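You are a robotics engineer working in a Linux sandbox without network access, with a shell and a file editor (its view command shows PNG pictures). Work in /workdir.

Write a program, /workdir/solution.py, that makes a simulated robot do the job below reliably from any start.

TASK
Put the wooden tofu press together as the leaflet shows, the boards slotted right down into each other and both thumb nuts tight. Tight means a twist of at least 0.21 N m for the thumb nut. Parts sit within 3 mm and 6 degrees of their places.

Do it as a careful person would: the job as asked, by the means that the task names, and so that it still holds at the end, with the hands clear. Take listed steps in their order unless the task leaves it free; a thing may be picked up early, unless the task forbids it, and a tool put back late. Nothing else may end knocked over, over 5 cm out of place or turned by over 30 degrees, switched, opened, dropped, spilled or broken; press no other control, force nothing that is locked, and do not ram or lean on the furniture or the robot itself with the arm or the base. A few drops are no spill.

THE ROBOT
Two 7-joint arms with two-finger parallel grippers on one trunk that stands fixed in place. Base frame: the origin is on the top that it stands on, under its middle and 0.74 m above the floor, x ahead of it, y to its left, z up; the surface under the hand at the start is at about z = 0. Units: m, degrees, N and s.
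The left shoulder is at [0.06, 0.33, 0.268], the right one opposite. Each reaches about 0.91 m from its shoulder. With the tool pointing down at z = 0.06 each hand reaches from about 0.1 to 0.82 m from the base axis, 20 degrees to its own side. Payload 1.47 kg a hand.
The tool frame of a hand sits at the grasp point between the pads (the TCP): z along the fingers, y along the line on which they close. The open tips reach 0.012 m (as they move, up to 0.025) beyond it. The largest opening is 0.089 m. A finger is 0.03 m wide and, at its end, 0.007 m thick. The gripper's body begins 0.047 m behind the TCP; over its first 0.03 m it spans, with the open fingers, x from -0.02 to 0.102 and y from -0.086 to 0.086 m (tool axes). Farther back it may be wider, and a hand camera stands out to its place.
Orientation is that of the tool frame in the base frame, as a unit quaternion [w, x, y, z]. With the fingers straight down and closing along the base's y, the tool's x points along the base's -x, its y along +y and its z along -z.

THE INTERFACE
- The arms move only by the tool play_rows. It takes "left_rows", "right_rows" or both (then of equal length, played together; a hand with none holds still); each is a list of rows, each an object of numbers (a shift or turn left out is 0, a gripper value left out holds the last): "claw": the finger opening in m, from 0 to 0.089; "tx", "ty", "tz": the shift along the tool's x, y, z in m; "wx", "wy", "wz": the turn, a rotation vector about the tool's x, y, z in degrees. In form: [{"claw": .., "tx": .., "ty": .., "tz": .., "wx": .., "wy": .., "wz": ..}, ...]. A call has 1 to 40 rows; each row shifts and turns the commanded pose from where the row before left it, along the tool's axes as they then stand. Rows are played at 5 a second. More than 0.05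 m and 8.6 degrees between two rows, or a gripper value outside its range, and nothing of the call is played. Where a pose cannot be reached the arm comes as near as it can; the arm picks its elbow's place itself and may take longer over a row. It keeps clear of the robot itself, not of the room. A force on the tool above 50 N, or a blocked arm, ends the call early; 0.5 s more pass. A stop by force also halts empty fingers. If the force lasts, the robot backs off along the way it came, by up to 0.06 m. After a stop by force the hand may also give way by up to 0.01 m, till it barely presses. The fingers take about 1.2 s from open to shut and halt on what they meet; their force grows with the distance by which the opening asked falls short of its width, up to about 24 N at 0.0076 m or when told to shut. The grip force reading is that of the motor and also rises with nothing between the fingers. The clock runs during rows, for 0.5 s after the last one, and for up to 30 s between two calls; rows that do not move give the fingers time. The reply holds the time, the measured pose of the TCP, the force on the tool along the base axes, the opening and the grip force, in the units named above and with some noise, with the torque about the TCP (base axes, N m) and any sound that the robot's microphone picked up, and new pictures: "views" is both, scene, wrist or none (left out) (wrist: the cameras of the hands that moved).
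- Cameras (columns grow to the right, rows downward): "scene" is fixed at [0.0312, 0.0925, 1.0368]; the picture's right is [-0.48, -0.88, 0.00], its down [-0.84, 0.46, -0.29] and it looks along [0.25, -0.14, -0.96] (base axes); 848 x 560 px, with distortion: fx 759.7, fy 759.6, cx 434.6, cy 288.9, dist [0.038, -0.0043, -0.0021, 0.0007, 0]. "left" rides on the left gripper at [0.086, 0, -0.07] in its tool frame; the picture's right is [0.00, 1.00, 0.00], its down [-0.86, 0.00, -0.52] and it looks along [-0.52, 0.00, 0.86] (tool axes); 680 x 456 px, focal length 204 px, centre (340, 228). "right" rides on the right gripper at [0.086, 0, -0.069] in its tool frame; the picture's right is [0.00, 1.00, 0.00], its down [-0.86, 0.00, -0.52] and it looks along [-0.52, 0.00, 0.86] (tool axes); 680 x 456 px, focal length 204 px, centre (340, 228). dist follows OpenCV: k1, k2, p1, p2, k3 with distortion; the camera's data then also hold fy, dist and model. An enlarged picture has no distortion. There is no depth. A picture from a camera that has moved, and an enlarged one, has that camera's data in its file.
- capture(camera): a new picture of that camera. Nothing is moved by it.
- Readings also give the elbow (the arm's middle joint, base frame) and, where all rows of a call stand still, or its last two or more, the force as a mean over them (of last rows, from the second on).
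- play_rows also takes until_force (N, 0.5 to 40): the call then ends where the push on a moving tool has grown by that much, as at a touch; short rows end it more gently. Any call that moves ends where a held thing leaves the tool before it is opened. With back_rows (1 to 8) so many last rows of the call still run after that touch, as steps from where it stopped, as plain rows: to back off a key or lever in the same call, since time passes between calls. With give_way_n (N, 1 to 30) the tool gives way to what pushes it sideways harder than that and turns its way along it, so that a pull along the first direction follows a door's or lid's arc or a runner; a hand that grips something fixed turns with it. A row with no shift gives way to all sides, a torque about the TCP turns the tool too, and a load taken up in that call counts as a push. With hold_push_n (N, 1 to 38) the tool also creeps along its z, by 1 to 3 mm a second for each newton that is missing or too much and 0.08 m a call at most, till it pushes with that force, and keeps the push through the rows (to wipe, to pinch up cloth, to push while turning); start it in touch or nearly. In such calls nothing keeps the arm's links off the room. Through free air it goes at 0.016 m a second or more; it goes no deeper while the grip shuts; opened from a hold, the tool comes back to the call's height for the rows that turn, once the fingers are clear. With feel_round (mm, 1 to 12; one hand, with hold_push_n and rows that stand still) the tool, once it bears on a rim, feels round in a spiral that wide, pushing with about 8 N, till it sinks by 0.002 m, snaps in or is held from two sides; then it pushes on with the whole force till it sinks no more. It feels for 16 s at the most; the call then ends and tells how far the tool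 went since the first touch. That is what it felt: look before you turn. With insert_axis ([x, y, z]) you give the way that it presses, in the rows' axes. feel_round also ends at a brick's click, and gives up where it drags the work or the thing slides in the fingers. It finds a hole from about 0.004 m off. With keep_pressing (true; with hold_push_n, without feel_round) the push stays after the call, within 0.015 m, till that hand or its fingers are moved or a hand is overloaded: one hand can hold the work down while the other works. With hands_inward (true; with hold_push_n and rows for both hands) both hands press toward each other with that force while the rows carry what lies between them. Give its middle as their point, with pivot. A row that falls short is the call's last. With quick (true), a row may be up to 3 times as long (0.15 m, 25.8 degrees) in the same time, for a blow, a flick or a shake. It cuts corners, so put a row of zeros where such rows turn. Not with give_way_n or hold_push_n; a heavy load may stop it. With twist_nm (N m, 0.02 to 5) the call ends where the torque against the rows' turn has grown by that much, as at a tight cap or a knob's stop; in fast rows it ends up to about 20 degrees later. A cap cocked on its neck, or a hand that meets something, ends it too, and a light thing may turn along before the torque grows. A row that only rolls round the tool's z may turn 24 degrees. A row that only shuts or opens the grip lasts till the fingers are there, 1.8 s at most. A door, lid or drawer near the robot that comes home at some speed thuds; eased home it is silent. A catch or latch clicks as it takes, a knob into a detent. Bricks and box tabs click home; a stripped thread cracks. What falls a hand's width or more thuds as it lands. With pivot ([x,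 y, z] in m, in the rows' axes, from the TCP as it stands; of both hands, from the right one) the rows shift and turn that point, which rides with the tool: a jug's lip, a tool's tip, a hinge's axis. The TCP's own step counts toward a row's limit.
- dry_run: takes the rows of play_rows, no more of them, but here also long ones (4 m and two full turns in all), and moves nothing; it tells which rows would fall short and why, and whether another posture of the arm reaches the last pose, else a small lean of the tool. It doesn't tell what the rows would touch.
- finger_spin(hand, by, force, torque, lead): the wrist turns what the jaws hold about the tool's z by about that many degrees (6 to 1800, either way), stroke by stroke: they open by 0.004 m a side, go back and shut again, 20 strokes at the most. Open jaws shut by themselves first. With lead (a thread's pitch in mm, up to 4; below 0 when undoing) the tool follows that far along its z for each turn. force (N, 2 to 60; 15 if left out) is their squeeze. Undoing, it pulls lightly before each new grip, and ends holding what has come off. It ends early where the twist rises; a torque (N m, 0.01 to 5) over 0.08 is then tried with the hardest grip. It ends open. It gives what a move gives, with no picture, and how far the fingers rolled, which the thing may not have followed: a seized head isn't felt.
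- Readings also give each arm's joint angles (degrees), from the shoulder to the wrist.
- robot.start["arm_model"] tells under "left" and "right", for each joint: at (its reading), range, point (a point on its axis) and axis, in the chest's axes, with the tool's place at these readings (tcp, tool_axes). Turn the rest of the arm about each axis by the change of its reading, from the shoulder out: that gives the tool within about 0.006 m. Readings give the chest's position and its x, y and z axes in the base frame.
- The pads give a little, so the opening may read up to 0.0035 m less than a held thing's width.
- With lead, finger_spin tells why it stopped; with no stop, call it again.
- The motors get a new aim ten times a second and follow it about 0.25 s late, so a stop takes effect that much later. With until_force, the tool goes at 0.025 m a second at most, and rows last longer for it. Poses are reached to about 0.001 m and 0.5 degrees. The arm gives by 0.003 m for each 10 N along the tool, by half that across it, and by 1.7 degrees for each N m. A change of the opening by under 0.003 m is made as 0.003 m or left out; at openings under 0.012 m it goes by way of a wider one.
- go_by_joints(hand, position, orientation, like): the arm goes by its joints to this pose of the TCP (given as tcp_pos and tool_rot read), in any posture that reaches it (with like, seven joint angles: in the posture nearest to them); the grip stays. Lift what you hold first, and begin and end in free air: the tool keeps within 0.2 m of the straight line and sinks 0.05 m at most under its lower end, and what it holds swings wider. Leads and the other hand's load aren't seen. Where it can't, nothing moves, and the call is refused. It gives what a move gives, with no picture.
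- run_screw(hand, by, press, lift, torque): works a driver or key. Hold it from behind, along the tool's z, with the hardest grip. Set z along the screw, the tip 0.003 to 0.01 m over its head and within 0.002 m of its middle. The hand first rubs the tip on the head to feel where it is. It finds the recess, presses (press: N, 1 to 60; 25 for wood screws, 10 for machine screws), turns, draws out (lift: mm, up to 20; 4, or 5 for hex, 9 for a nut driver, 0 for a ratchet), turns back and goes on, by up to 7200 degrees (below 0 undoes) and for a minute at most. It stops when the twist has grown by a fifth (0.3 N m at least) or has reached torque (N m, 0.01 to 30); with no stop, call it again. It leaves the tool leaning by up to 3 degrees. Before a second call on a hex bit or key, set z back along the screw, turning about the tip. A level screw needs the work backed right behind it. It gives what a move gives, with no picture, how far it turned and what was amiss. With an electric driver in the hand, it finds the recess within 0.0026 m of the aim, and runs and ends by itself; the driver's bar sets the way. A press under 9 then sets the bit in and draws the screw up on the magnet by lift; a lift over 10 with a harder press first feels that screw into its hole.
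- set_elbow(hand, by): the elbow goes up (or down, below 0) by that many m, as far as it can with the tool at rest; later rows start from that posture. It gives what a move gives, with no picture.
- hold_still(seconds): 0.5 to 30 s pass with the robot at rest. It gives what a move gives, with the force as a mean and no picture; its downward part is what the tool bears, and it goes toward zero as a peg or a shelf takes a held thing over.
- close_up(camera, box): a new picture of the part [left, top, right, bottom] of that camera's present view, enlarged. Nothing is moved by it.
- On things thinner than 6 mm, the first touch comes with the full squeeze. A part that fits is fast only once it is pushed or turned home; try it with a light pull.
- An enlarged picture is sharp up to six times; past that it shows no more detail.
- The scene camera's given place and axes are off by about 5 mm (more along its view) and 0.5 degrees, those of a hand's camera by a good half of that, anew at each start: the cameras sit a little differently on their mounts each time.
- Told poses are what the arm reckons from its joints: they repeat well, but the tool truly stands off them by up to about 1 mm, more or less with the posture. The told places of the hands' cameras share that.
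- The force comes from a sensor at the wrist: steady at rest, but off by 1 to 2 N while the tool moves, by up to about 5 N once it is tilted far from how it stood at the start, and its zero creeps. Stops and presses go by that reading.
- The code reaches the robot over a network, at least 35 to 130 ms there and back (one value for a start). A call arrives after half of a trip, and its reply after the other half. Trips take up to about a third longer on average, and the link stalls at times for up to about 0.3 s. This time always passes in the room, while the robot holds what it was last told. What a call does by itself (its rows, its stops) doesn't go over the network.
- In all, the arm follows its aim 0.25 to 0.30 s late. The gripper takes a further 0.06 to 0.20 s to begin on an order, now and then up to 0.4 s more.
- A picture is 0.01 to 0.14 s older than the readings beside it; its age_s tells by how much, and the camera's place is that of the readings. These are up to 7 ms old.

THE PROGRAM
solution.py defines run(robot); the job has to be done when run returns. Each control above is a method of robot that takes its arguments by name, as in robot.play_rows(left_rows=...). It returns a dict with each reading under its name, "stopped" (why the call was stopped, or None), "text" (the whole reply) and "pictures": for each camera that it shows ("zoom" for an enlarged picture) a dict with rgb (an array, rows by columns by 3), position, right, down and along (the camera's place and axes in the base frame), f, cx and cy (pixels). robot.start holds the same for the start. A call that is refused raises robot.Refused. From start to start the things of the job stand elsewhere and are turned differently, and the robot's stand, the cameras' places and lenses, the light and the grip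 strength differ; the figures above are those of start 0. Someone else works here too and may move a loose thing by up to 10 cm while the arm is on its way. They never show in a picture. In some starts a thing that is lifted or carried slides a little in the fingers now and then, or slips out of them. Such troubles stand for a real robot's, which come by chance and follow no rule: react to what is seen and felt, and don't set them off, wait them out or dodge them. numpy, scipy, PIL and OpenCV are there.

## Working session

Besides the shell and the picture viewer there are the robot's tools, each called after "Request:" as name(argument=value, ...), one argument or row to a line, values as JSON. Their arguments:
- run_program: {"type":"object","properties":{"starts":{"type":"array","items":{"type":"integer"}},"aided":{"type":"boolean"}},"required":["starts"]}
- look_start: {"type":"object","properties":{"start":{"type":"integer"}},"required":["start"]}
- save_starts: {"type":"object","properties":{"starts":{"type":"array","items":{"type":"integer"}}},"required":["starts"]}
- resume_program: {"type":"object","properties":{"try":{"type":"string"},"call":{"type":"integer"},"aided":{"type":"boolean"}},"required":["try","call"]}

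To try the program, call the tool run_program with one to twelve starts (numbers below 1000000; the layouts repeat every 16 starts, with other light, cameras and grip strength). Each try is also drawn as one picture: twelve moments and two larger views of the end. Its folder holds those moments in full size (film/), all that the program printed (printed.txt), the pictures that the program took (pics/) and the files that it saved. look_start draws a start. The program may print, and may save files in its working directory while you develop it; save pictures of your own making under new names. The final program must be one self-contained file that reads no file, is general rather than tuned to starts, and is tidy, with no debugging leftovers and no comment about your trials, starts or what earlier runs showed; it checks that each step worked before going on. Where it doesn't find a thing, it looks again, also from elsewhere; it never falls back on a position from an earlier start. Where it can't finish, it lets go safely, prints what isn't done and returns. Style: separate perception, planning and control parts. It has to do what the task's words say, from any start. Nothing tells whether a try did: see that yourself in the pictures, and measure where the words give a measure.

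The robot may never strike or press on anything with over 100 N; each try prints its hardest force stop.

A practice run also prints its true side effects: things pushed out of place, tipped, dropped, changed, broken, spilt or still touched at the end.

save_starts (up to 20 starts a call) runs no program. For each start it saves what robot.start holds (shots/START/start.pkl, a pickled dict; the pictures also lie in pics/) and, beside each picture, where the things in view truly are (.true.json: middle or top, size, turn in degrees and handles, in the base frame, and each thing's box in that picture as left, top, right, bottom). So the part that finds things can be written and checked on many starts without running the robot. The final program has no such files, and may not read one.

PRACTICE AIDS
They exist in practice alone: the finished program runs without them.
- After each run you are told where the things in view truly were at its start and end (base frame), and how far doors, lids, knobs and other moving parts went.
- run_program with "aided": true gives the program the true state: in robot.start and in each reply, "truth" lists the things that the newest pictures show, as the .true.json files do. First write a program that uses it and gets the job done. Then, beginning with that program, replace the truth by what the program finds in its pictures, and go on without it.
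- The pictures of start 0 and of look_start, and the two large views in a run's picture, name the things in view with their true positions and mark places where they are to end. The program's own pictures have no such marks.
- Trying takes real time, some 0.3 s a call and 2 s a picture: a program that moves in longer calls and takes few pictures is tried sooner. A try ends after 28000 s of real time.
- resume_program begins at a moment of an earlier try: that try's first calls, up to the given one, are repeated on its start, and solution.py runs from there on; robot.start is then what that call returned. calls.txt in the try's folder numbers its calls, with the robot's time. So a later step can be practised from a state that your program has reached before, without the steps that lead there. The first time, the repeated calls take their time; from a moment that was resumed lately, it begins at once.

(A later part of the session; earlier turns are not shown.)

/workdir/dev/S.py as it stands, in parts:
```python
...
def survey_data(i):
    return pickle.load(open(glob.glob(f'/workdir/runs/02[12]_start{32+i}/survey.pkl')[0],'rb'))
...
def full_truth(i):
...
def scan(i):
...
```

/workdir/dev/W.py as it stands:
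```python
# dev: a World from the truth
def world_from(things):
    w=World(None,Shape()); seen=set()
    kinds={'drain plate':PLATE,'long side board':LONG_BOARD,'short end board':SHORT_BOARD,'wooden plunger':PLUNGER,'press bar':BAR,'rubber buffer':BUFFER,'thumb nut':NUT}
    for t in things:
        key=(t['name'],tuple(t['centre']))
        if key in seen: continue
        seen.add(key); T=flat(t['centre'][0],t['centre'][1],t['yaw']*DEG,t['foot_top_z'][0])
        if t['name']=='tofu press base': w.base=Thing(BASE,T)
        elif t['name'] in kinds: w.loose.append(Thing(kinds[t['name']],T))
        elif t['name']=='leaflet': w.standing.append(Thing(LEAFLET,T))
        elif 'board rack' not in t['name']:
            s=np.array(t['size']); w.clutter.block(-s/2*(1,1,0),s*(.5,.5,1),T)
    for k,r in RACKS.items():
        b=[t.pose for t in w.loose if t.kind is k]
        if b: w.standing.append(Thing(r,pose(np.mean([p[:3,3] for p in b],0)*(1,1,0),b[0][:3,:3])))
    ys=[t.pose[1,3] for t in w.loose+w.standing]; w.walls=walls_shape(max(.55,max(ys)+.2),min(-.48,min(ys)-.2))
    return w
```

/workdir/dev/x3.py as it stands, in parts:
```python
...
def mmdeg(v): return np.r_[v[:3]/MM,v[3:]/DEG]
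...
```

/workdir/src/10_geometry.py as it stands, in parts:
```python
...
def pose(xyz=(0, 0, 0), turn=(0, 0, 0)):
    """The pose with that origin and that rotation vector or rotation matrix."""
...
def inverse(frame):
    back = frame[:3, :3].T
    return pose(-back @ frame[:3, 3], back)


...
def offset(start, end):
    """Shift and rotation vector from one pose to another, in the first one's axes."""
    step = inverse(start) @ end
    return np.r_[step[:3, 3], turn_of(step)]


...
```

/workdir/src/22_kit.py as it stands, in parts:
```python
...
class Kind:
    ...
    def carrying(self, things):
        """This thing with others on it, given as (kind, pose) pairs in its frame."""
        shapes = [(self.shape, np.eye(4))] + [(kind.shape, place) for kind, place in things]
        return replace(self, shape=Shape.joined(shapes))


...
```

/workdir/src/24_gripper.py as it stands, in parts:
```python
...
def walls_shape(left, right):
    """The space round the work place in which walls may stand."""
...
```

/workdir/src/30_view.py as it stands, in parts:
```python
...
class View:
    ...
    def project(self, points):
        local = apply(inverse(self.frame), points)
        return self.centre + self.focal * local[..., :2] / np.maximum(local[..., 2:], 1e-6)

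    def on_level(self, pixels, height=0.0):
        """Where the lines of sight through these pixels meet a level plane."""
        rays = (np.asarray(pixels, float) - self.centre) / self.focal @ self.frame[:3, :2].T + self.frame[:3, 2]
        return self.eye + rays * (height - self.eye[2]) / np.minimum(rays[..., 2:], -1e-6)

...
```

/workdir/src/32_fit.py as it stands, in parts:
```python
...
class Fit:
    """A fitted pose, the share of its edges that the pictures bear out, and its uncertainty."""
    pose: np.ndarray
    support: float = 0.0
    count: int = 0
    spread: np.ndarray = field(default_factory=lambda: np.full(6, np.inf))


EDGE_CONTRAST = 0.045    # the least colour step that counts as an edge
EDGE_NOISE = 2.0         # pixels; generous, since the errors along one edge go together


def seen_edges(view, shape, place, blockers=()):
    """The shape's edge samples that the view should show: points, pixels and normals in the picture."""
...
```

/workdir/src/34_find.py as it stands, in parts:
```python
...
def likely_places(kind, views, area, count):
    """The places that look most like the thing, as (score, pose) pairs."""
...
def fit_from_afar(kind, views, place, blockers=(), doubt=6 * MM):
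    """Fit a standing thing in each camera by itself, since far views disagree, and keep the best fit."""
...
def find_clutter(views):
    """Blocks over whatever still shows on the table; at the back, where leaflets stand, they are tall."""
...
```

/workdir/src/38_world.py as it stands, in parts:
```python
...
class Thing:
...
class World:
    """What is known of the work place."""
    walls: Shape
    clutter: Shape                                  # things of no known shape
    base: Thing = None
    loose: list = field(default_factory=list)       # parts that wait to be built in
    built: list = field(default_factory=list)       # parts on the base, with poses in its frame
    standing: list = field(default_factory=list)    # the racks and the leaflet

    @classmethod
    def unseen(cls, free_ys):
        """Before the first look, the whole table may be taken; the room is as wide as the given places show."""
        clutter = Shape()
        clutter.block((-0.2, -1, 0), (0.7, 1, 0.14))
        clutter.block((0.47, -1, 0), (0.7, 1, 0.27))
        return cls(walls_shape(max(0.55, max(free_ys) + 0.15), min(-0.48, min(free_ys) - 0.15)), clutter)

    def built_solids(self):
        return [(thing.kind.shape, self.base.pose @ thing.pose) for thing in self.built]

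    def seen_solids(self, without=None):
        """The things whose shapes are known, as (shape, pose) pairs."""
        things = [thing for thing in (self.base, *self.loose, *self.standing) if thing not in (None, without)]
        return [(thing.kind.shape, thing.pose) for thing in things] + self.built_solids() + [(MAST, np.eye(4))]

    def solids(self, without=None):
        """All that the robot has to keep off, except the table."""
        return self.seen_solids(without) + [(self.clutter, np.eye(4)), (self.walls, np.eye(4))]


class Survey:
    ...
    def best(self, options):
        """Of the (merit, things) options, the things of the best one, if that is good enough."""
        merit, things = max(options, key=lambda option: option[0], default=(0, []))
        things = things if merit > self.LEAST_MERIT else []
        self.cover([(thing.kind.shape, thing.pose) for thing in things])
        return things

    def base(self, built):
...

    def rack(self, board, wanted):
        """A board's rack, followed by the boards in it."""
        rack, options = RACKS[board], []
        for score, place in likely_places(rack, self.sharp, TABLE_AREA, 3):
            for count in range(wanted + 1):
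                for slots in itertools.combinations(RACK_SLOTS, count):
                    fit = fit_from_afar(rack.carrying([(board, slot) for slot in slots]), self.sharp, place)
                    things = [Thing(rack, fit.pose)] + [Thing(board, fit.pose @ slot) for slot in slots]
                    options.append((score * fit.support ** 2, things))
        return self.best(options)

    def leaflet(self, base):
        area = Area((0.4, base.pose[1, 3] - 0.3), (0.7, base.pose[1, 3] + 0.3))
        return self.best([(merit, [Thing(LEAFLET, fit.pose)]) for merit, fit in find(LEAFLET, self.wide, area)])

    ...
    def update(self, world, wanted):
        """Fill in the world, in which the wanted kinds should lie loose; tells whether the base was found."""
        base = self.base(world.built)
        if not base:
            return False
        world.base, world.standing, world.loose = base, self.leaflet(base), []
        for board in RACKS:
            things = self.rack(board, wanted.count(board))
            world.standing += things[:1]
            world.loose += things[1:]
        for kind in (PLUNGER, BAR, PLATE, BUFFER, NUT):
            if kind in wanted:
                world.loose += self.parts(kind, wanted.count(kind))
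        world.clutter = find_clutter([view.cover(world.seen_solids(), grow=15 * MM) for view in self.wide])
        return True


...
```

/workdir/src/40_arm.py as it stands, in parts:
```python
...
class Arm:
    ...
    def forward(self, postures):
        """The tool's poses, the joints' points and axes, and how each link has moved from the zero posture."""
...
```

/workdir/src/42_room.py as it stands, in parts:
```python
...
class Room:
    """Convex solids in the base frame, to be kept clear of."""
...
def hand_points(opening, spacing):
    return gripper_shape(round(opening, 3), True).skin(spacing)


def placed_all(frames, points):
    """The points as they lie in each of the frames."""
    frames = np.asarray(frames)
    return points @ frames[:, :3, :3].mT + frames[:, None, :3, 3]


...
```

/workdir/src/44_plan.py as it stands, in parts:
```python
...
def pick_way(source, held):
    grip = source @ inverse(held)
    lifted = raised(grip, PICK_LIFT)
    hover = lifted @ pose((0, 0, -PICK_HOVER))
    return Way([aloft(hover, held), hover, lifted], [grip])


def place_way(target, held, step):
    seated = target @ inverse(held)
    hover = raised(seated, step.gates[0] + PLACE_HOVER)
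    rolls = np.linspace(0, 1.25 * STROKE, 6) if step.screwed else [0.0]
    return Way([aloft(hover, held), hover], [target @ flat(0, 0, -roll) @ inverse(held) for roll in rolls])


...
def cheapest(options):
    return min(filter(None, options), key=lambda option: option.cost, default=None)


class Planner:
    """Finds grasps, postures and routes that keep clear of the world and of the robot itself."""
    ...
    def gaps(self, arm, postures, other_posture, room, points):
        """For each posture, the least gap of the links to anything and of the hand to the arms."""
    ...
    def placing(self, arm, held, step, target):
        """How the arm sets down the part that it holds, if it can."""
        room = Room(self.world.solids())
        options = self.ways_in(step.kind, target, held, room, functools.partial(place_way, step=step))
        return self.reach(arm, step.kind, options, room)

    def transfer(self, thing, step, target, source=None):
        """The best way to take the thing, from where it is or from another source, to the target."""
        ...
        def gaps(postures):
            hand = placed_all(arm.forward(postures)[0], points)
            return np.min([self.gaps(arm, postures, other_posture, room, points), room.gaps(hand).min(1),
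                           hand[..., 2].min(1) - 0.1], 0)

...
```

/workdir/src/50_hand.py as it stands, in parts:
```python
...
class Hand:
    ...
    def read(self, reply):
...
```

```bash
cd /workdir; wc -l dev/x1.py; cat dev/x1.py
```

```text
94 dev/x1.py
import json,pickle,time
np.set_printoptions(precision=2,suppress=True,linewidth=200)
exec(open('/workdir/dev/W.py').read())
def mmdeg(v): return np.r_[v[:3]/MM,v[3:]/DEG]
def truth(i):
    d={}
    for c in ['scene','left','right']:
        for t in json.load(open(f'/workdir/shots/{i%16}/pics/000_{c}.true.json'))['things']: d[(t['name'],tuple(t['centre']))]=t
    return list(d.values())
def draw(view,items):
    im=np.clip(view.rgb[...,::-1],0,255).astype(np.uint8).copy()
    for shape,place,b in items:
        pts,pix,nrm=seen_edges(view,shape,place,b)
        if not len(pts): continue
        way,c=nearest_edges(view,pix,nrm,1.5)
        for p,w,k in zip(pix,way,c):
            cv2.circle(im,tuple(np.round(p*16).astype(int)),16,(0,255,0) if abs(w)<1.3 and k>EDGE_CONTRAST else (0,0,255),-1,cv2.LINE_AA,4)
    return im
NS=[0]
def dump(tag,views,items):
    for v in views:
        cv2.imwrite('d%03d_%s.png'%(NS[0],tag),draw(v,items)); NS[0]+=1
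def run(robot):
    import os
    n=int(os.getcwd().split('start')[-1].split('_')[0])
    world=world_from(truth(n)); hands=[Hand(robot,h) for h in('left','right')]
    P=Planner([h.arm for h in hands],world)
    for h in hands:
        f=h.calibrate(); print('cal',h.name,f.support,mmdeg(offset(h.told_mount,h.mount)))
    def other(h): return hands[1-hands.index(h)]
    def travel(h,goal,pts):
        for k in range(3):
            r=P.route(h.arm,h.posture,goal,other(h).posture,pts)
            ok=h.swing(r)
            if ok: break
            print('SWING',h.stopped,np.degrees(h.posture),np.degrees(goal))
    def park(h):
        if np.abs(h.posture-PARKED)[:6].max()>.1: travel(h,np.r_[PARKED[:6],h.posture[6]],hand_points(h.opening,.018))
    for k,st in enumerate(STEPS[:int(open('/workdir/dev/n.txt').read())]):
        kind=st.kind
        opts=[(P.transfer(t,world.base.pose@st.seat,st.entry,kind is NUT),t) for t in world.loose if t.kind is kind]
        tr,thing=min([o for o in opts if o[0]],key=lambda o:o[0].cost)
        h=next(h for h in hands if h.arm is tr.arm); park(other(h))
        print('==',k,kind.name,h.name,'cost %.1f'%tr.cost)
        h.set_opening(kind.width+FINGER_SLACK)
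        travel(h,tr.pick.posture,hand_points(h.opening,.018))
        source=tr.source; held=tr.held
        h.move(tr.pick.way[1])
        views=[h.look_at(apply(source,kind.corners),12*MM)]
        bl=[h.blocker]+world.seen_solids(thing)
        f=fit_edges(views,kind.shape,source,[3*MM,3*MM,1*MM,0,0,2*DEG if kind.turns==2 else 20*DEG*(kind is NUT)],None,bl)
        print('source %.2f'%f.support,f.count,mmdeg(offset(source,f.pose)),mmdeg(f.spread)); dump('src%d'%k,views,[(kind.shape,f.pose,bl)])
        source=f.pose
        way=pick_way(source,held)
        h.move(way[1]); h.move(way[2],step=.01,until_force=5); ok=h.move(way[3],step=.004,until_force=4)
        print('at grip',ok,mmdeg(offset(way[3],h.tool)),h.force)
        h.set_opening(0); r=h.play([{},{}]); print('gripped',h.opening,r[h.name+'_gripper_force'],h.force,mmdeg(offset(way[3],h.tool)))
        held=inverse(h.tool)@source; world.loose.remove(thing)
        h.move(way[2],step=.005); h.move(way[1],way[0]); print('lifted',h.opening,h.stopped)
        travel(h,tr.place.posture,np.r_[hand_points(h.opening,.018),apply(held,kind.shape.skin(.012))])
        seat=inverse(world.base.pose)@tr.target
        h.move(tr.place.way[1])
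        gates={PLATE:[9],LONG_BOARD:[22,10],SHORT_BOARD:[50,25],PLUNGER:[38],BAR:[40],BUFFER:[26],NUT:[10]}[kind]
        for gi,gate in enumerate(gates):
          for it in range(4):
            views=[h.look_at(apply(world.base.pose,BASE.corners)),h.look_at(np.r_[apply(h.tool@held,kind.corners),apply(raised(world.base.pose@seat,st.entry),kind.corners*(1,1,0))])]
            pf=fit_edges(views,kind.shape,h.tool@held,[2*MM,.5*MM,1.5*MM,.3*DEG,1.5*DEG,.3*DEG],h.tool,[h.blocker]+world.seen_solids())
            bl=[h.blocker,(kind.shape,pf.pose)]+world.built_solids()
            bf=fit_edges(views,BASE.shape,world.base.pose,[2*MM,2*MM,1*MM,.1*DEG,.1*DEG,.7*DEG],None,bl)
            print(' held %.2f'%pf.support,pf.count,mmdeg(offset(inverse(held),inverse(pf.pose)@h.tool)),'base %.2f'%bf.support,bf.count,mmdeg(offset(world.base.pose,bf.pose)))
            if it==0: dump('place%d'%k,views,[(kind.shape,pf.pose,[h.blocker]+world.seen_solids()),(BASE.shape,bf.pose,bl)])
            held=inverse(h.tool)@pf.pose; world.base.pose=flat(*bf.pose[:2,3],yaw_of(bf.pose),bf.pose[2,3])
            if kind.turns>2: seat=flat(*seat[:2,3],yaw_of(inverse(bf.pose)@pf.pose),seat[2,3])
            goal=raised(bf.pose@seat@inverse(held),gate*MM+4*MM)
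            err=offset(goal@held,h.tool@held); print(' err',mmdeg(err))
            if np.linalg.norm(err[:2])<.2*MM and np.abs(err[3:]).max()<.25*DEG and abs(err[2])<2*MM: break
            h.ease_to(goal)
          end=raised(goal,-gate*MM-4*MM)
          left=(h.tool@held)[2,3]-(end@held)[2,3]
          if gi+1<len(gates): ok=h.move(raised(h.tool,-left+gates[gi+1]*MM+4*MM),step=.002,until_force=4)
          else: ok=h.move(raised(h.tool,-left-2*MM),step=.0015,until_force=4)
          print('down',ok,(h.stopped or '')[:20],mmdeg(offset(end@held,h.tool@held)),h.force,h.opening)
        if kind is NUT: return
        h.set_opening(kind.width+FINGER_SLACK)
        world.built.append(Thing(kind,seat))
        h.move(raised(h.tool,st.entry+22*MM),step=.01,until_force=5)
        views=[h.look_at(apply(world.base.pose,BASE.corners)),h.look_at(apply(world.base.pose@seat,kind.corners))]
        bl=[h.blocker]+world.built_solids()
        bf=fit_edges(views,BASE.shape,world.base.pose,[2*MM,2*MM,1*MM,.1*DEG,.1*DEG,.7*DEG],None,bl)
        bl2=[h.blocker]+world.seen_solids(world.built[-1])
        pf=fit_edges(views,kind.shape,bf.pose@seat,[1*MM,1*MM,2*MM,1*DEG,1*DEG,1*DEG],None,bl2)
        print('after: base',mmdeg(offset(world.base.pose,bf.pose)),'part %.2f'%pf.support,mmdeg(offset(bf.pose@seat,pf.pose)))
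        dump('after%d'%k,views,[(kind.shape,pf.pose,bl2),(BASE.shape,bf.pose,bl)])
        h.move(tr.place.way[0])
```

View /workdir/start0/pics/000_scene.png

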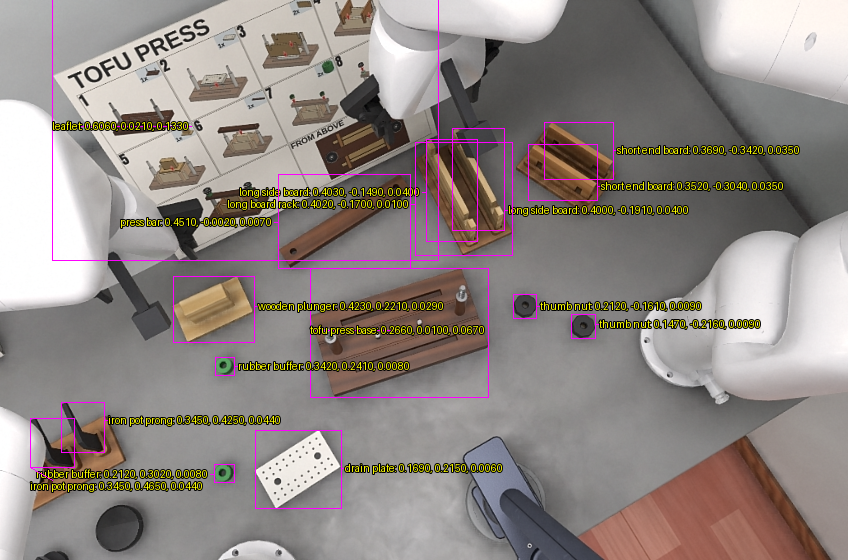

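```bash
cd /workdir; python3 - <<'E'
import re
p='src/38_world.py'; s=open(p).read()
old=s[s.index('    def rack(self'):s.index('    def leaflet(self')]
new='''    def rack(self, board, wanted):
        """A board's rack, followed by the boards in it."""
        rack, options = RACKS[board], []
        loads = [slots for count in range(wanted + 1) for slots in itertools.combinations(RACK_SLOTS, count)]
        for score, place in likely_places(rack, self.sharp, TABLE_AREA, 3):
            fits = [(fit_from_afar(rack.carrying([(board, slot) for slot in slots]), self.sharp, place), slots)
                    for slots in loads]
            fit, slots = max(fits, key=lambda pair: pair[0].evidence)
            things = [Thing(rack, fit.pose)] + [Thing(board, fit.pose @ slot) for slot in slots]
            options.append((score * fit.support ** 2, things))
        return self.best(options)

'''
s=s.replace(old,new)
s=s.replace('''        world.clutter = find_clutter(''','''        if world.guessed:
            ys = [thing.pose[1, 3] for thing in world.loose + world.standing + [base]]
            world.walls, world.guessed = walls_shape(max(0.55, max(ys) + 0.2), min(-0.48, min(ys) - 0.2)), False
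        world.clutter = find_clutter(''')
s=s.replace('''    standing: list = field(default_factory=list)    # the racks and the leaflet
''','''    standing: list = field(default_factory=list)    # the racks and the leaflet
    guessed: bool = True                            # nothing has been seen yet
''')
open(p,'w').write(s)
p='src/32_fit.py'; s=open(p).read()
s=s.replace('''np.full(6, np.inf))

''','''np.full(6, np.inf))

    @property
    def evidence(self):
        """The edge samples that were borne out, less those that were not."""
        return self.count * (2 - 1 / max(self.support, 0.01))

''',1)
open(p,'w').write(s)
E
export OMP_NUM_THREADS=1; (python3 dev/plan_test.py 0 1 2 3 4 5 6 7 > /tmp/a.txt 2>&1 &  python3 dev/plan_test.py 8 9 10 11 12 13 14 15 > /tmp/b.txt 2>&1; wait); cat /tmp/a.txt /tmp/b.txt
```

```text
0 survey worst 5 mm, clutter 19, 16s short R c3.2 r11 1s total 38s
1 survey worst 7 mm, clutter 25, 16s short R c3.2 r21 1s total 39s
2 survey worst 7 mm, clutter 23, 16s long  R c1.4 r11 15s | short R c3.4 r11 1s total 57s
3 survey worst 4 mm, clutter 15, 15s short R c3.2 r21 1s total 39s
4 survey worst 4 mm, clutter 36, 18s short R c4.2 r21 1s | RELAY short R c0.9 r11 11s total 58s
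5 survey worst 5 mm, clutter 23, 17s short R c3.2 r11 2s total 47s
6 survey worst 3 mm, clutter 29, 17s short R c3.2 r11 1s total 41s
7 survey worst 4 mm, clutter 25, 18s short R c3.2 r11 1s total 42s
8 survey worst 3 mm, clutter 17, 15s long  R c1.5 r11 16s | short R c3.4 r11 1s | RELAY thumb L c0.8 r11 3s total 56s
9 survey worst 4 mm, clutter 32, 17s long  R c1.4 r11 10s | short R c3.4 r11 1s | RELAY thumb R c0.9 r11 9s | RELAY thumb R c1.4 r11 8s total 66s
10 survey worst 4 mm, clutter 22, 17s RELAY drain L c3.7 r11 23s | short L c3.4 r11 2s total 66s
long  R c1.4 r11 14s | short R c3.8 r11 1s | short R c2.6 r21 1s total 30s
12 survey worst 2 mm, clutter 25, 17s short R c3.2 r11 1s total 44s
13 survey worst 3 mm, clutter 26, 18s long  R c1.3 r11 11s | short R c3.4 r21 2s total 50s
14 survey worst 4 mm, clutter 22, 18s short R c3.2 r11 1s | RELAY thumb L c1.4 r11 11s total 50s
15 survey worst 3 mm, clutter 33, 17s short R c3.3 r11 1s | RELAY thumb R c0.7 r11 3s total 53s
```

```bash
cd /workdir; cat dev/x2.py dev/x3.py; ls runs | tr '\n' ' '; tail -n 30 runs/023_start0/printed.txt | cut -c1-420
```

```text
import json,pickle,time
np.set_printoptions(precision=2,suppress=True,linewidth=200)
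exec(open('/workdir/dev/W.py').read())
def mmdeg(v): return np.r_[v[:3]/MM,v[3:]/DEG]
def truth(i):
    d={}
    for c in ['scene','left','right']:
        for t in json.load(open(f'/workdir/shots/{i%16}/pics/000_{c}.true.json'))['things']: d[(t['name'],tuple(t['centre']))]=t
    return list(d.values())
def run(robot):
    world=world_from(truth(0)); hands=[Hand(robot,h) for h in('left','right')]
    L,h=hands; h.calibrate()
    L.swing([np.r_[PARKED[:6],L.posture[6]]])
    G=flat(.266,.01,79*DEG,.16)@DOWN
    if G[1,0]<0: G=G@flat(0,0,np.pi)
    q=h.arm.solve(raised(G,.1)); q=q[Planner.strain(h.arm,q).argmin()]
    print('swing',h.swing([q]),np.degrees(q),np.degrees(h.posture))
    h.move(G)
    base=[world.base.pose]
    def look(tag):
        t=h.tool.copy(); v=h.look_at(apply(world.base.pose,BASE.corners))
        f=fit_edges([v],BASE.shape,base[0],[2*MM,2*MM,1*MM,.1*DEG,.1*DEG,.7*DEG],None,[h.blocker],search=len(base)==1)
        if len(base)==1: base[:]=[f.pose,f.pose]
        print('%-10s'%tag,'told',mmdeg(offset(G,h.tool)),'true',mmdeg(offset(G,base[0]@inverse(f.pose)@h.tool)),np.degrees(h.posture))
    look('first')
    def bob(up=4,**d):
        h.play([dict(d,tz=-up*MM),{}]+[{'tz':2*MM}]*(up//2)+[{}]); look(' '.join('%s%.2f'%(k,v*(1e3 if k[0]=='t' else 1)) for k,v in d.items()) or 'bob%d'%up)
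    for k in range(4): bob()
    h.play([{}]*3); look('still')
    for ax in('tx','ty'):
        for d in(.3,.3,.3,-.3,-.3,-.3): bob(**{ax:d*MM})
    for ax in('wx','wy','wz'):
        for d in(.15,.15,.15,-.15,-.15,-.15): bob(**{ax:d})
    for k in range(3): bob(12)
import json,pickle,time
np.set_printoptions(precision=2,suppress=True,linewidth=200)
exec(open('/workdir/dev/W.py').read())
def mmdeg(v): return np.r_[v[:3]/MM,v[3:]/DEG]
def truth(i):
    d={}
    for c in ['scene','left','right']:
        for t in json.load(open(f'/workdir/shots/{i%16}/pics/000_{c}.true.json'))['things']: d[(t['name'],tuple(t['centre']))]=t
    return list(d.values())
def run(robot):
    world=world_from(truth(0)); hands=[Hand(robot,h) for h in('left','right')]
    L,h=hands; h.calibrate()
    L.swing([np.r_[PARKED[:6],L.posture[6]]])
    G=flat(.32,-.1,0,.26)@DOWN
    q=h.arm.solve(G); q=q[Planner.strain(h.arm,q).argmin()]
    h.swing([q]); h.move(G)
    rng=np.random.default_rng(1); log=[]
    def go(tag,rows):
        a=h.tool.copy(); h.play(rows+[{},{}]); d=np.array([[r.get(k,0) for k in('tx','ty','tz','wx','wy','wz')] for r in rows]).sum(0)
        log.append((tag,d,h.tool.copy(),h.posture.copy()))
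    go('zero',[{}])
    for ph in range(2):
        for k in range(20): go('creep',[{'tx':.2*MM*(1 if k<10 else -1)}])
        for size in(2,6,20):
            for k in range(8):
                d=rng.uniform(.7,1.3,2)*size*MM*(-1)**k; go('one%d'%size,[{'tx':float(d[0]),'ty':float(d[1])}])
        for k in range(8):
            d=rng.uniform(.7,1.3,2)*6*MM*(-1)**k; go('slow6',[{'tx':float(d[0]/6),'ty':float(d[1]/6)}]*6)
        if ph==0: go('turn',[{'wz':8.}]*5)
    pickle.dump(log,open('log.pkl','wb'))
002_start2 003_start2 004_start0 005_start0 006_start0 006_start12 006_start14 006_start3 006_start5 006_start7 007_start0 008_start0 009_start0 010_start9 011_start9 012_start9 013_start0 014_start0 015_start0 016_start0 017_start0 018_start0 019_start0 020_start16 020_start25 021_start32 021_start33 021_start34 021_start35 021_start36 021_start37 021_start38 021_start39 022_start40 022_start41 022_start42 022_start43 022_start44 022_start45 022_start46 022_start47 023_start0 {'left_tcp_pos': [0.2478, -0.0758, 0.1599], 'right_tcp_pos': [0.391, -0.3592, 0.6225], 'left_joint angles': [57.8, 0.4, 7.5, 128.5, -0.5, 50.9, -35.9], 'right_joint angles': [73.6, -3.1, -77.6, 45.0, 2.9, 130.2, -17.2]}
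60 494.9 -95.6 [0.2476, -0.0762, 0.1597] 0.0477 60.0 1 None [0.3, 0.3, -0.2]
90 510.1 -125.6 [0.2468, -0.0763, 0.1592] 0.0477 90.0 2 None [0.7, -0.2, -0.2]
120 525.6 -125.6 [0.2467, -0.0761, 0.1586] 0.0477 120.0 2 None [0.2, 0.0, -0.5]
150 541.4 -156.0 [0.247, -0.0762, 0.1584] 0.0477 150.0 2 None [0.6, 0.6, 0.0]
240 569.3 -35.5 [0.2469, -0.077, 0.1571] 0.0477 240.0 3 None [0.2, 0.3, -0.3]
time_s: 569.3
left_tcp_pos: [0.2469, -0.077, 0.1571]
left_tool_rot: [-0.001, -0.635, 0.772, -0.007]
left_force: [0.2, 0.3, -0.3]
left_mean force: [0.26, 0.28, -0.42]
left_wrist_torque: [-0.06, 0.01, 0.0]
left_gripper_width: 0.0477
left_gripper_force: 0.2
left_joint angles: [41.4, 0.4, 24.0, 129.1, -0.4, 49.6, -35.5]
left_elbow: [0.0831, 0.2811, 0.5611]
right_tcp_pos: [0.391, -0.3592, 0.6225]
right_tool_rot: [-0.035, 0.989, 0.131, 0.056]
right_force: [0.2, 0.2, 0.4]
right_mean force: [0.18, 0.24, 0.6]
right_wrist_torque: [-0.04, 0.05, 0.02]
right_gripper_width: 0.0355
right_gripper_force: 0.0
right_joint angles: [73.5, -3.1, -77.6, 45.0, 3.0, 130.2, -17.2]
right_elbow: [0.1079, -0.3491, 0.5611]
chest position: [0.0, 0.0002, 0.268]
chest axes: [[1.0, 0.0, 0.0], [0.0, 1.0, 0.0], [0.0, 0.0, 1.0]]
fingers rolled: 240.0
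strokes: 3
```

```bash
cd /workdir; cat solution.py | tail -n 22; for r in 013 014 015 016 017 018 019; do echo == $r; wc -l runs/${r}_start0/printed.txt runs/${r}_start0/calls.txt | head -2; done; tail -n 45 runs/019_start0/printed.txt | cut -c1-260
```

```text
import numpy as np
def run(robot):
    h='right'
    print({k:robot.start[k] for k in('left_tcp_pos','right_tcp_pos','left_joint angles','right_joint angles')})
    h=min(('left','right'),key=lambda h:robot.start[h+'_tcp_pos'][2])
    for by in (60,90,120,150,240):
        r=robot.finger_spin(hand=h,by=by,lead=1.25,torque=0.35)
        print(by,r['time_s'],r[h+'_joint angles'][6],r[h+'_tcp_pos'],r[h+'_gripper_width'],r.get('fingers rolled'),r.get('strokes'),r['stopped'],r[h+'_force'])
    print(r['text'])
== 013
  49 runs/013_start0/printed.txt
 107 runs/013_start0/calls.txt
== 014
  55 runs/014_start0/printed.txt
  69 runs/014_start0/calls.txt
== 015
  184 runs/015_start0/printed.txt
  383 runs/015_start0/calls.txt
== 016
  40 runs/016_start0/printed.txt
  83 runs/016_start0/calls.txt
== 017
   0 runs/017_start0/printed.txt
 111 runs/017_start0/calls.txt
== 018
   39 runs/018_start0/printed.txt
  391 runs/018_start0/calls.txt
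== 019
   27 runs/019_start0/printed.txt
  429 runs/019_start0/calls.txt
open yaw 258.6 [0.2, 0.4, -0.5] [-0.06, 0.01, 0.01] 0.0477 None [('tofu ', [0.265, 0.01, 0.067], 78.0), ('thumb', [0.247, -0.076, 0.134], 75.0)] []
shut yaw 258.6 [0.1, 0.4, 0.0] [-0.06, 0.04, 0.01] 0.0318 None [('tofu ', [0.265, 0.01, 0.067], 78.0), ('thumb', [0.247, -0.076, 0.134], 75.0)] []
0 yaw 256.7 [0.2, 1.0, -0.1] [-0.16, 0.05, 0.07] 0.0318 None  []
1 yaw 254.7 [0.5, 0.7, 0.2] [-0.05, 0.11, 0.1] 0.0318 None  []
2 yaw 252.8 [0.2, 0.8, -0.2] [-0.08, 0.03, 0.15] 0.0318 None [('tofu ', [0.265, 0.01, 0.067], 78.0), ('thumb', [0.247, -0.076, 0.134], 69.0)] []
3 yaw 250.9 [-0.4, -0.1, 0.4] [-0.05, 0.07, 0.22] 0.0318 None  []
4 yaw 248.8 [0.3, 0.3, -0.2] [-0.13, 0.03, 0.13] 0.0318 None  []
5 yaw 247.2 [0.1, 0.7, -0.3] [-0.1, -0.01, 0.1] 0.0318 None [('tofu ', [0.265, 0.01, 0.067], 78.0), ('thumb', [0.247, -0.076, 0.134], 64.0)] []
6 yaw 244.8 [0.3, 0.5, -0.3] [-0.11, 0.1, 0.16] 0.0318 None  []
7 yaw 243.1 [0.1, 0.9, -0.1] [-0.11, 0.05, 0.17] 0.0318 None  []
8 yaw 241.2 [0.0, 1.2, -0.1] [-0.17, 0.02, 0.21] 0.0318 None [('tofu ', [0.265, 0.01, 0.067], 78.0), ('thumb', [0.247, -0.076, 0.134], 58.0)] []
9 yaw 238.8 [-0.2, 1.2, 0.0] [-0.15, 0.0, 0.28] 0.0318 None  []
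10 yaw 237.1 [0.4, 0.1, -0.2] [-0.13, -0.02, 0.2] 0.0318 None  []
11 yaw 235.2 [0.2, 0.4, -0.3] [-0.07, 0.07, 0.21] 0.0318 None [('tofu ', [0.265, 0.01, 0.067], 78.0), ('thumb', [0.247, -0.076, 0.134], 57.0)] []
12 yaw 233.0 [0.1, 0.4, -0.3] [-0.04, 0.06, 0.19] 0.0318 None  []
13 yaw 230.8 [0.8, 0.1, -0.4] [-0.08, 0.11, 0.14] 0.0318 None  []
14 yaw 229.2 [0.7, 1.1, 0.1] [-0.14, 0.12, 0.17] 0.0314 None [('tofu ', [0.265, 0.01, 0.067], 78.0), ('thumb', [0.247, -0.076, 0.134], 56.0)] []
15 yaw 226.9 [0.4, 0.7, 0.4] [-0.03, 0.14, 0.14] 0.0314 None  []
16 yaw 224.7 [1.0, 0.3, 0.4] [0.03, 0.39, 0.13] 0.0311 None  []
17 yaw 223.0 [0.7, 0.0, -0.1] [0.02, 0.33, 0.23] 0.0311 None [('tofu ', [0.265, 0.01, 0.067], 78.0), ('thumb', [0.247, -0.076, 0.134], 56.0)] []
18 yaw 221.0 [1.3, 3.5, 0.8] [-0.08, 0.15, 0.25] 0.0307 None  []
19 yaw 219.2 [0.6, 0.2, -0.2] [-0.04, 0.19, 0.4] 0.0307 None  []
20 yaw 217.0 [-2.0, 2.0, 0.2] [-0.05, 0.08, 0.3] 0.0307 None [('tofu ', [0.265, 0.01, 0.067], 78.0), ('thumb', [0.247, -0.076, 0.134], 52.0)] []
21 yaw 215.1 [-2.1, 4.9, 1.9] [-0.11, 0.03, 0.2] 0.0307 None  []
22 yaw 213.1 [0.3, 0.4, -0.6] [0.01, 0.2, 0.32] 0.0307 None  []
23 yaw 211.5 [-1.6, 1.6, 0.3] [-0.01, 0.3, 0.43] 0.0307 None [('tofu ', [0.266, 0.01, 0.067], 77.0), ('thumb', [0.247, -0.076, 0.134], 48.0)] []
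open yaw 210.4 [0.3, 0.4, -0.3] [-0.05, 0.02, 0.0] 0.0466 None [('tofu ', [0.266, 0.01, 0.067], 77.0), ('thumb', [0.247, -0.076, 0.134], 47.0)] []
```

```bash
cd /workdir; cat runs/018_start0/printed.txt | cut -c1-250 | head -40; grep -n "finger_spin" runs/018_start0/calls.txt | cut -c1-250; tail -n 12 runs/018_start0/calls.txt | cut -c1-200;  tail -n 60 runs/015_start0/printed.txt | cut -c1-200 | head -42
```

```text
['stopped', 'text', 'time_s', 'left_tcp_pos', 'left_tool_rot', 'left_force', 'left_wrist_torque', 'left_gripper_width', 'left_gripper_force', 'left_joint angles', 'left_elbow', 'right_tcp_pos', 'right_tool_rot', 'right_force', 'right_wrist_torque', '
541.1 [0.2467, -0.0768, 0.1581] [0.007, -0.635, 0.773, -0.007] [0.0, 0.7, 0.1] [-0.11, -0.01, -0.01] 0.0477 -34.5 STOP None
{'left_mean force': [0.05, 0.67, 0.09], 'right_mean force': [0.19, 0.24, 0.52], 'fingers rolled': 720.0, 'strokes': 6}
[('tofu press base', [0.265, 0.01, 0.067], 78.0, 0), ('rubber buffer', [0.247, -0.075, 0.117], 33.0, 0), ('rubber buffer', [0.282, 0.096, 0.117], 130.0, 0), ('thumb nut', [0.247, -0.076, 0.139], 79.0, 0), ('thumb nut', [0.147, -0.216, 0.009], 69.0, 0
time_s: 541.1
left_tcp_pos: [0.2467, -0.0768, 0.1581]
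left_tool_rot: [0.007, -0.635, 0.773, -0.007]
left_force: [0.0, 0.7, 0.1]
left_mean force: [0.05, 0.67, 0.09]
left_wrist_torque: [-0.11, -0.01, -0.01]
left_gripper_width: 0.0477
left_gripper_force: 0.0
left_joint angles: [40.5, 0.5, 25.3, 128.8, -1.5, 50.2, -34.5]
left_elbow: [0.083, 0.281, 0.5611]
right_tcp_pos: [0.391, -0.3591, 0.6225]
right_tool_rot: [-0.035, 0.989, 0.131, 0.056]
right_force: [0.0, 0.3, 0.5]
right_mean force: [0.19, 0.24, 0.52]
right_wrist_torque: [-0.05, 0.02, 0.02]
right_gripper_width: 0.0355
right_gripper_force: 0.0
right_joint angles: [73.5, -3.1, -77.6, 45.0, 3.0, 130.2, -17.2]
right_elbow: [0.1079, -0.3491, 0.5611]
chest position: [0.0, 0.0002, 0.268]
chest axes: [[1.0, 0.0, 0.0], [0.0, 1.0, 0.0], [0.0, 0.0, 1.0]]
fingers rolled: 720.0
strokes: 6
595.4 [0.2467, -0.0768, 0.1545] [0.013, -0.636, 0.771, -0.011] [0.5, 0.7, -0.1] [-0.1, 0.05, 0.0] 0.0477 -33.1 STOP None
{'left_mean force': [0.61, 0.71, -0.02], 'right_mean force': [0.13, 0.19, 0.49], 'fingers rolled': 720.0, 'strokes': 6}
[('tofu press base', [0.265, 0.01, 0.067], 78.0, 0), ('rubber buffer', [0.248, -0.076, 0.117], 33.0, 0), ('rubber buffer', [0.283, 0.096, 0.117], 130.0, 0), ('thumb nut', [0.248, -0.076, 0.136], 78.0, 0), ('thumb nut', [0.147, -0.216, 0.009], 69.0, 0
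['chest axes: [[1.0, 0.0, 0.0], [0.0, 1.0, 0.0], [0.0, 0.0, 1.0]]', 'fingers rolled: 720.0', 'strokes: 6']
649.4 [0.2465, -0.0769, 0.151] [0.015, -0.633, 0.774, -0.011] [0.2, 0.4, -0.4] [-0.06, 0.01, 0.01] 0.0477 -32.7 STOP None
{'left_mean force': [0.23, 0.46, -0.38], 'right_mean force': [-0.09, 0.23, 0.4], 'fingers rolled': 720.0, 'strokes': 6}
[('tofu press base', [0.265, 0.01, 0.067], 78.0, 0), ('rubber buffer', [0.247, -0.076, 0.117], 33.0, 0), ('rubber buffer', [0.283, 0.096, 0.117], 130.0, 0), ('thumb nut', [0.247, -0.076, 0.134], 75.0, 0), ('thumb nut', [0.147, -0.216, 0.009], 69.0, 0
['chest axes: [[1.0, 0.0, 0.0], [0.0, 1.0, 0.0], [0.0, 0.0, 1.0]]', 'fingers rolled: 720.0', 'strokes: 6']
662.5 [0.2465, -0.0768, 0.151] [0.014, -0.543, 0.84, -0.009] [0.0, 0.6, -0.5] [-0.08, -0.02, 0.0] 0.0477 -46.0 STOP the twist at the wrist rose to the torque asked for
{'left_mean force': [0.07, 0.5, -0.48], 'right_mean force': [-0.09, 0.2, 0.41], 'fingers rolled': 1.0, 'strokes': 2}
[('tofu press base', [0.265, 0.01, 0.067], 78.0, 0), ('rubber buffer', [0.247, -0.076, 0.117], 33.0, 0), ('rubber buffer', [0.283, 0.096, 0.117], 130.0, 0), ('thumb nut', [0.247, -0.076, 0.134], 59.0, 0), ('thumb nut', [0.147, -0.216, 0.009], 69.0, 0
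['fingers rolled: 1.0', 'strokes: 2', 'stopped: the twist at the wrist rose to the torque asked for']
384:384 541.1 s finger_spin
386:386 595.4 s finger_spin
388:388 649.4 s finger_spin
390:390 662.5 s finger_spin
380 484.7 s close_up
381 484.8 s close_up
382 486.6 s play_rows
383 488.7 s play_rows
384 541.1 s finger_spin
385 541.1 s capture
386 595.4 s finger_spin
387 595.4 s capture
388 649.4 s finger_spin
389 649.5 s capture
390 662.5 s finger_spin
391 662.6 s capture
== 6 press bar left cost 0.0
source 0.98 216 [-0.45  0.69 -0.08  0.    0.    0.13] [0.15 0.08 0.32 0.   0.   0.08]
at grip True [-0.43  0.21  0.69 -0.08  0.08  0.1 ] [0.3 0.3 0. ]
gripped 0.0281 23.7 [ 0.8 -0.4  0.5] [-0.33  0.22  0.49 -0.24 -0.09  0.19]
lifted 0.0281 None
 held 0.93 252 [ 0.77 -0.31  0.38  0.03 -0.66 -0.12] base 0.99 264 [0.08 0.3  0.28 0.   0.01 0.  ]
 err [ 0.53 -0.85 18.85 -0.07  0.61  0.1 ]
 held 0.89 257 [-0.97  0.04 -0.58 -0.    0.65  0.05] base 1.00 276 [-0.11 -0.12  0.21 -0.    0.02  0.01]
 err [-1.31 -0.04 -0.65 -0.27 -0.48  0.14]
 held 0.92 265 [-0.42 -0.01 -0.28  0.    0.27  0.02] base 1.00 274 [-0.02 -0.06 -0.24  0.    0.01 -0.  ]
 err [-0.04 -0.26 -0.2   0.13 -0.37  0.1 ]
 held 0.93 270 [ 0.19  0.05 -0.07  0.    0.    0.  ] base 1.00 274 [ 0.03 -0.1   0.02 -0.    0.01 -0.02]
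 err [ 0.27  0.63  0.31  0.12 -0.39  0.12]
down True  [-0.3  -0.12 -1.28 -0.23 -0.03 -0.25] [0.  0.4 2.3] 0.0281
after: base [ 0.06  0.24  0.11  0.07  0.09 -0.01] part 0.92 [-0.36  0.28 -0.92 -0.1  -0.26 -0.33]
== 7 buffer left cost 0.1
source 0.92 197 [-0.03  0.74  0.42  0.    0.    0.  ] [0.2  0.03 0.39 0.   0.   0.  ]
at grip True [ 0.36 -1.29  0.48 -0.16 -0.01 -0.44] [ 0.4  0.3 -0.1]
gripped 0.0192 23.7 [ 0.7  0.6 -0.4] [ 0.13 -1.12  0.48  0.01 -0.16 -0.44]
lifted 0.0192 None
 held 0.63 154 [ 0.3   0.52  0.16 -0.03 -0.37 -0.  ] base 0.85 275 [ 0.57  0.26 -0.15  0.07 -0.01  0.02]
 err [-1.5   1.06 18.79 -0.11  0.46  0.  ]
 held 0.62 149 [-0.01  0.01  0.07 -0.   -0.21 -0.  ] base 0.97 222 [ 0.19 -0.04 -0.16  0.05 -0.01 -0.01]
 err [ 0.05 -0.56 -0.17  0.19  0.11 -0.  ]
 held 0.64 154 [-0.04  0.03  0.07 -0.   -0.14 -0.  ] base 0.97 226 [-0.19  0.14 -0.03  0.06 -0.01  0.03]
 err [-0.36  0.14  1.02  0.18  0.26 -0.  ]
 held 0.63 153 [-0.05 -0.02  0.01 -0.01  0.15  0.  ] base 0.97 221 [ 0.11 -0.24 -0.    0.04 -0.01 -0.02]
 err [-0.38  0.   -0.56 -0.45 -0.23 -0.  ]
down False stopped in row 23 (l [ 0.03  0.11 -0.06  0.13  0.27  0.03] [0.1 0.2 0.2] 0.0211
after: base [ 0.11  0.2  -0.1   0.   -0.01 -0.05] part 0.88 [-0.06 -0.6   0.22  0.1   0.27  0.01]
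== 8 buffer right cost 0.4
source 0.90 191 [ 0.04 -0.51  0.74  0.    0.   -0.  ] [0.21 0.04 0.41 0.   0.   0.  ]
at grip True [-0.04 -0.5  -0.29  0.21 -0.25  0.1 ] [-0.1  0.5  0.5]
gripped 0.0192 23.7 [-0.1  0.6  0.6] [-0.04 -0.5  -0.29  0.21 -0.25  0.1 ]
lifted 0.0192 None
 held 0.59 144 [ 0.57  0.27  0.12 -0.01 -0.39  0.  ] base 0.89 264 [ 0.1   0.2   0.18  0.06  0.01 -0.1 ]
 err [-0.05  0.04 17.4  -0.16  0.68  0.  ]
 held 0.64 157 [ 0.04 -0.09 -0.04  0.02 -0.05  0.  ] base 0.95 211 [-0.05  0.12 -0.01  0.04  0.   -0.05]
 err [ 0.02 -0.24 -0.03  0.18  0.11 -0.  ]
 held 0.65 158 [-0.02 -0.02  0.01 -0.    0.01  0.  ] base 0.92 206 [-0.13 -0.05  0.05  0.04  0.01 -0.02]
 err [-0.49  0.03 -0.06  0.01 -0.34  0.  ]
 held 0.65 158 [ 0.1   0.06 -0.08  0.01 -0.12 -0.  ] base 0.95 214 [-0.06  0.04 -0.03  0.04  0.01  0.01]
```

```bash
cd /workdir; cat > /tmp/q.py <<'E'
exec(open('dev/S.py').read())
i=0
s=pickle.load(open(f'shots/{i}/start.pkl','rb')); w=world_from(full_truth(i)); chest=pose(s['chest position'])
arms=[Arm(s['arm_model'][h],chest) for h in('left','right')]; P=Planner(arms,w)
wide,til=scan(0)
for v,c in zip(wide,[(425,186),(285,186)]): print(v.eye, v.on_level(np.array(c)), v.on_level(np.array(c)+[[-170,-114],[170,-114],[170,114],[-170,114]])[:,:2].ravel())
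d=survey_data(0)
for arm,h,v in zip(arms,('left','right'),wide):
    mount=inverse(d[h]['tool'])@v.frame
    for dq in ([0,0,0,0,0,0,0],[0,0,25,0,0,0,0],[0,0,-25,0,0,0,0],[0,0,0,25,0,-15,0],[0,0,-25*arm.side,25,0,-15,0],[0,0,0,-15,0,15,0]):
        T=arm.forward((PARKED+np.radians(dq))[None])[0][0]; v.frame=T@mount
        print(h,dq,T[:3,3],v.eye,v.project(np.array([.22,-.03,0])))
for st in STEPS:
    c=[t for t in w.loose if t.kind is st.kind]; tg=w.base.pose@st.seat
    tr=cheapest(P.transfer(t,st,tg) for t in c); w.loose.remove(tr.thing); room=Room(w.solids())
    r=P.placing(tr.arm,tr.held,st,tg); op=st.kind.width+FINGER_SLACK; pts=hand_points(op,5*MM)
    print(st.kind.name,'%.1f %.1f'%(tr.pick.cost,r.cost),'pick gap %.1f'%(room.gaps(placed_all(pick_way(tr.pick.part,tr.held).tight,pts)).min()/MM),'place gap %.1f'%(room.gaps(placed_all(place_way(r.part,tr.held,st).tight,pts)).min()/MM), mmdeg(offset(DOWN,inverse(tr.held))))
    w.built.append(Thing(st.kind,st.seat))
E
OMP_NUM_THREADS=1 python3 /tmp/q.py
```

```text
[0.472 0.365 0.704] [ 0.298 -0.005  0.   ] [ 0.623  0.54   0.645 -0.486 -0.332 -1.062 -0.194  0.677]
[ 0.469 -0.366  0.701] [ 0.293 -0.113  0.   ] [ 0.63   0.375  0.615 -0.621 -0.189 -0.81  -0.331  0.868]
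left [0, 0, 0, 0, 0, 0, 0] [0.392 0.36  0.623] [0.473 0.366 0.704] [426.767 205.673]
left [0, 0, 25, 0, 0, 0, 0] [0.36  0.219 0.634] [0.433 0.19  0.718] [406.219 171.402]
left [0, 0, -25, 0, 0, 0, 0] [0.36  0.502 0.61 ] [0.434 0.543 0.688] [427.727 241.447]
left [0, 0, 0, 25, 0, -15, 0] [0.459 0.35  0.504] [0.552 0.354 0.57 ] [438.405 205.682]
left [0, 0, np.float64(-25.0), 25, 0, -15, 0] [0.421 0.519 0.489] [0.507 0.564 0.551] [435.43  241.515]
left [0, 0, 0, -15, 0, 15, 0] [0.308 0.364 0.66 ] [0.389 0.369 0.741] [427.107 181.441]
right [0, 0, 0, 0, 0, 0, 0] [ 0.392 -0.36   0.623] [ 0.47  -0.366  0.7  ] [266.46  204.181]
right [0, 0, 25, 0, 0, 0, 0] [ 0.36  -0.218  0.634] [ 0.43  -0.191  0.715] [287.784 176.815]
right [0, 0, -25, 0, 0, 0, 0] [ 0.36  -0.502  0.61 ] [ 0.431 -0.542  0.684] [261.772 234.93 ]
right [0, 0, 0, 25, 0, -15, 0] [ 0.459 -0.35   0.504] [ 0.549 -0.355  0.567] [256.661 204.39 ]
right [0, 0, np.float64(25.0), 25, 0, -15, 0] [ 0.421 -0.18   0.518] [ 0.502 -0.147  0.584] [278.859 174.845]
right [0, 0, 0, -15, 0, 15, 0] [ 0.308 -0.363  0.66 ] [ 0.386 -0.37   0.737] [266.2   179.584]
drain plate 0.4 0.3 pick gap 35.3 place gap 5.7 [ 30.539   0.    -25.153   0.     -5.      0.   ]
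long board 1.1 0.0 pick gap 4.3 place gap 12.8 [ -0.831   0.    -60.985   0.      5.      0.   ]
long board 0.0 0.0 pick gap 24.8 place gap 12.8 [  0.      0.    -59.772   0.      0.      0.   ]
short board 1.6 1.8 pick gap 3.1 place gap 2.5 [ 55.5     0.    -46.772   0.      0.      0.   ]
short board 0.0 1.9 pick gap 11.8 place gap 2.5 [ 55.5     0.    -46.772   0.      0.      0.   ]
plunger 0.0 0.0 pick gap 40.2 place gap 4.5 [  0.      0.    -65.964   0.      0.      0.   ]
press bar 0.0 0.0 pick gap 24.0 place gap 10.0 [  0.      0.    -27.272   0.      0.      0.   ]
buffer 0.0 0.1 pick gap 37.4 place gap 4.0 [  0.      0.    -27.964   0.      0.      0.   ]
buffer 0.3 0.1 pick gap 50.0 place gap 4.0 [  0.      0.    -27.964   0.      0.      0.   ]
thumb nut 0.2 0.1 pick gap 19.2 place gap 11.1 [  0.      0.    -27.615   0.      0.      0.   ]
thumb nut 0.3 0.0 pick gap 50.0 place gap 11.1 [  0.      0.    -27.615   0.      0.      0.   ]
```

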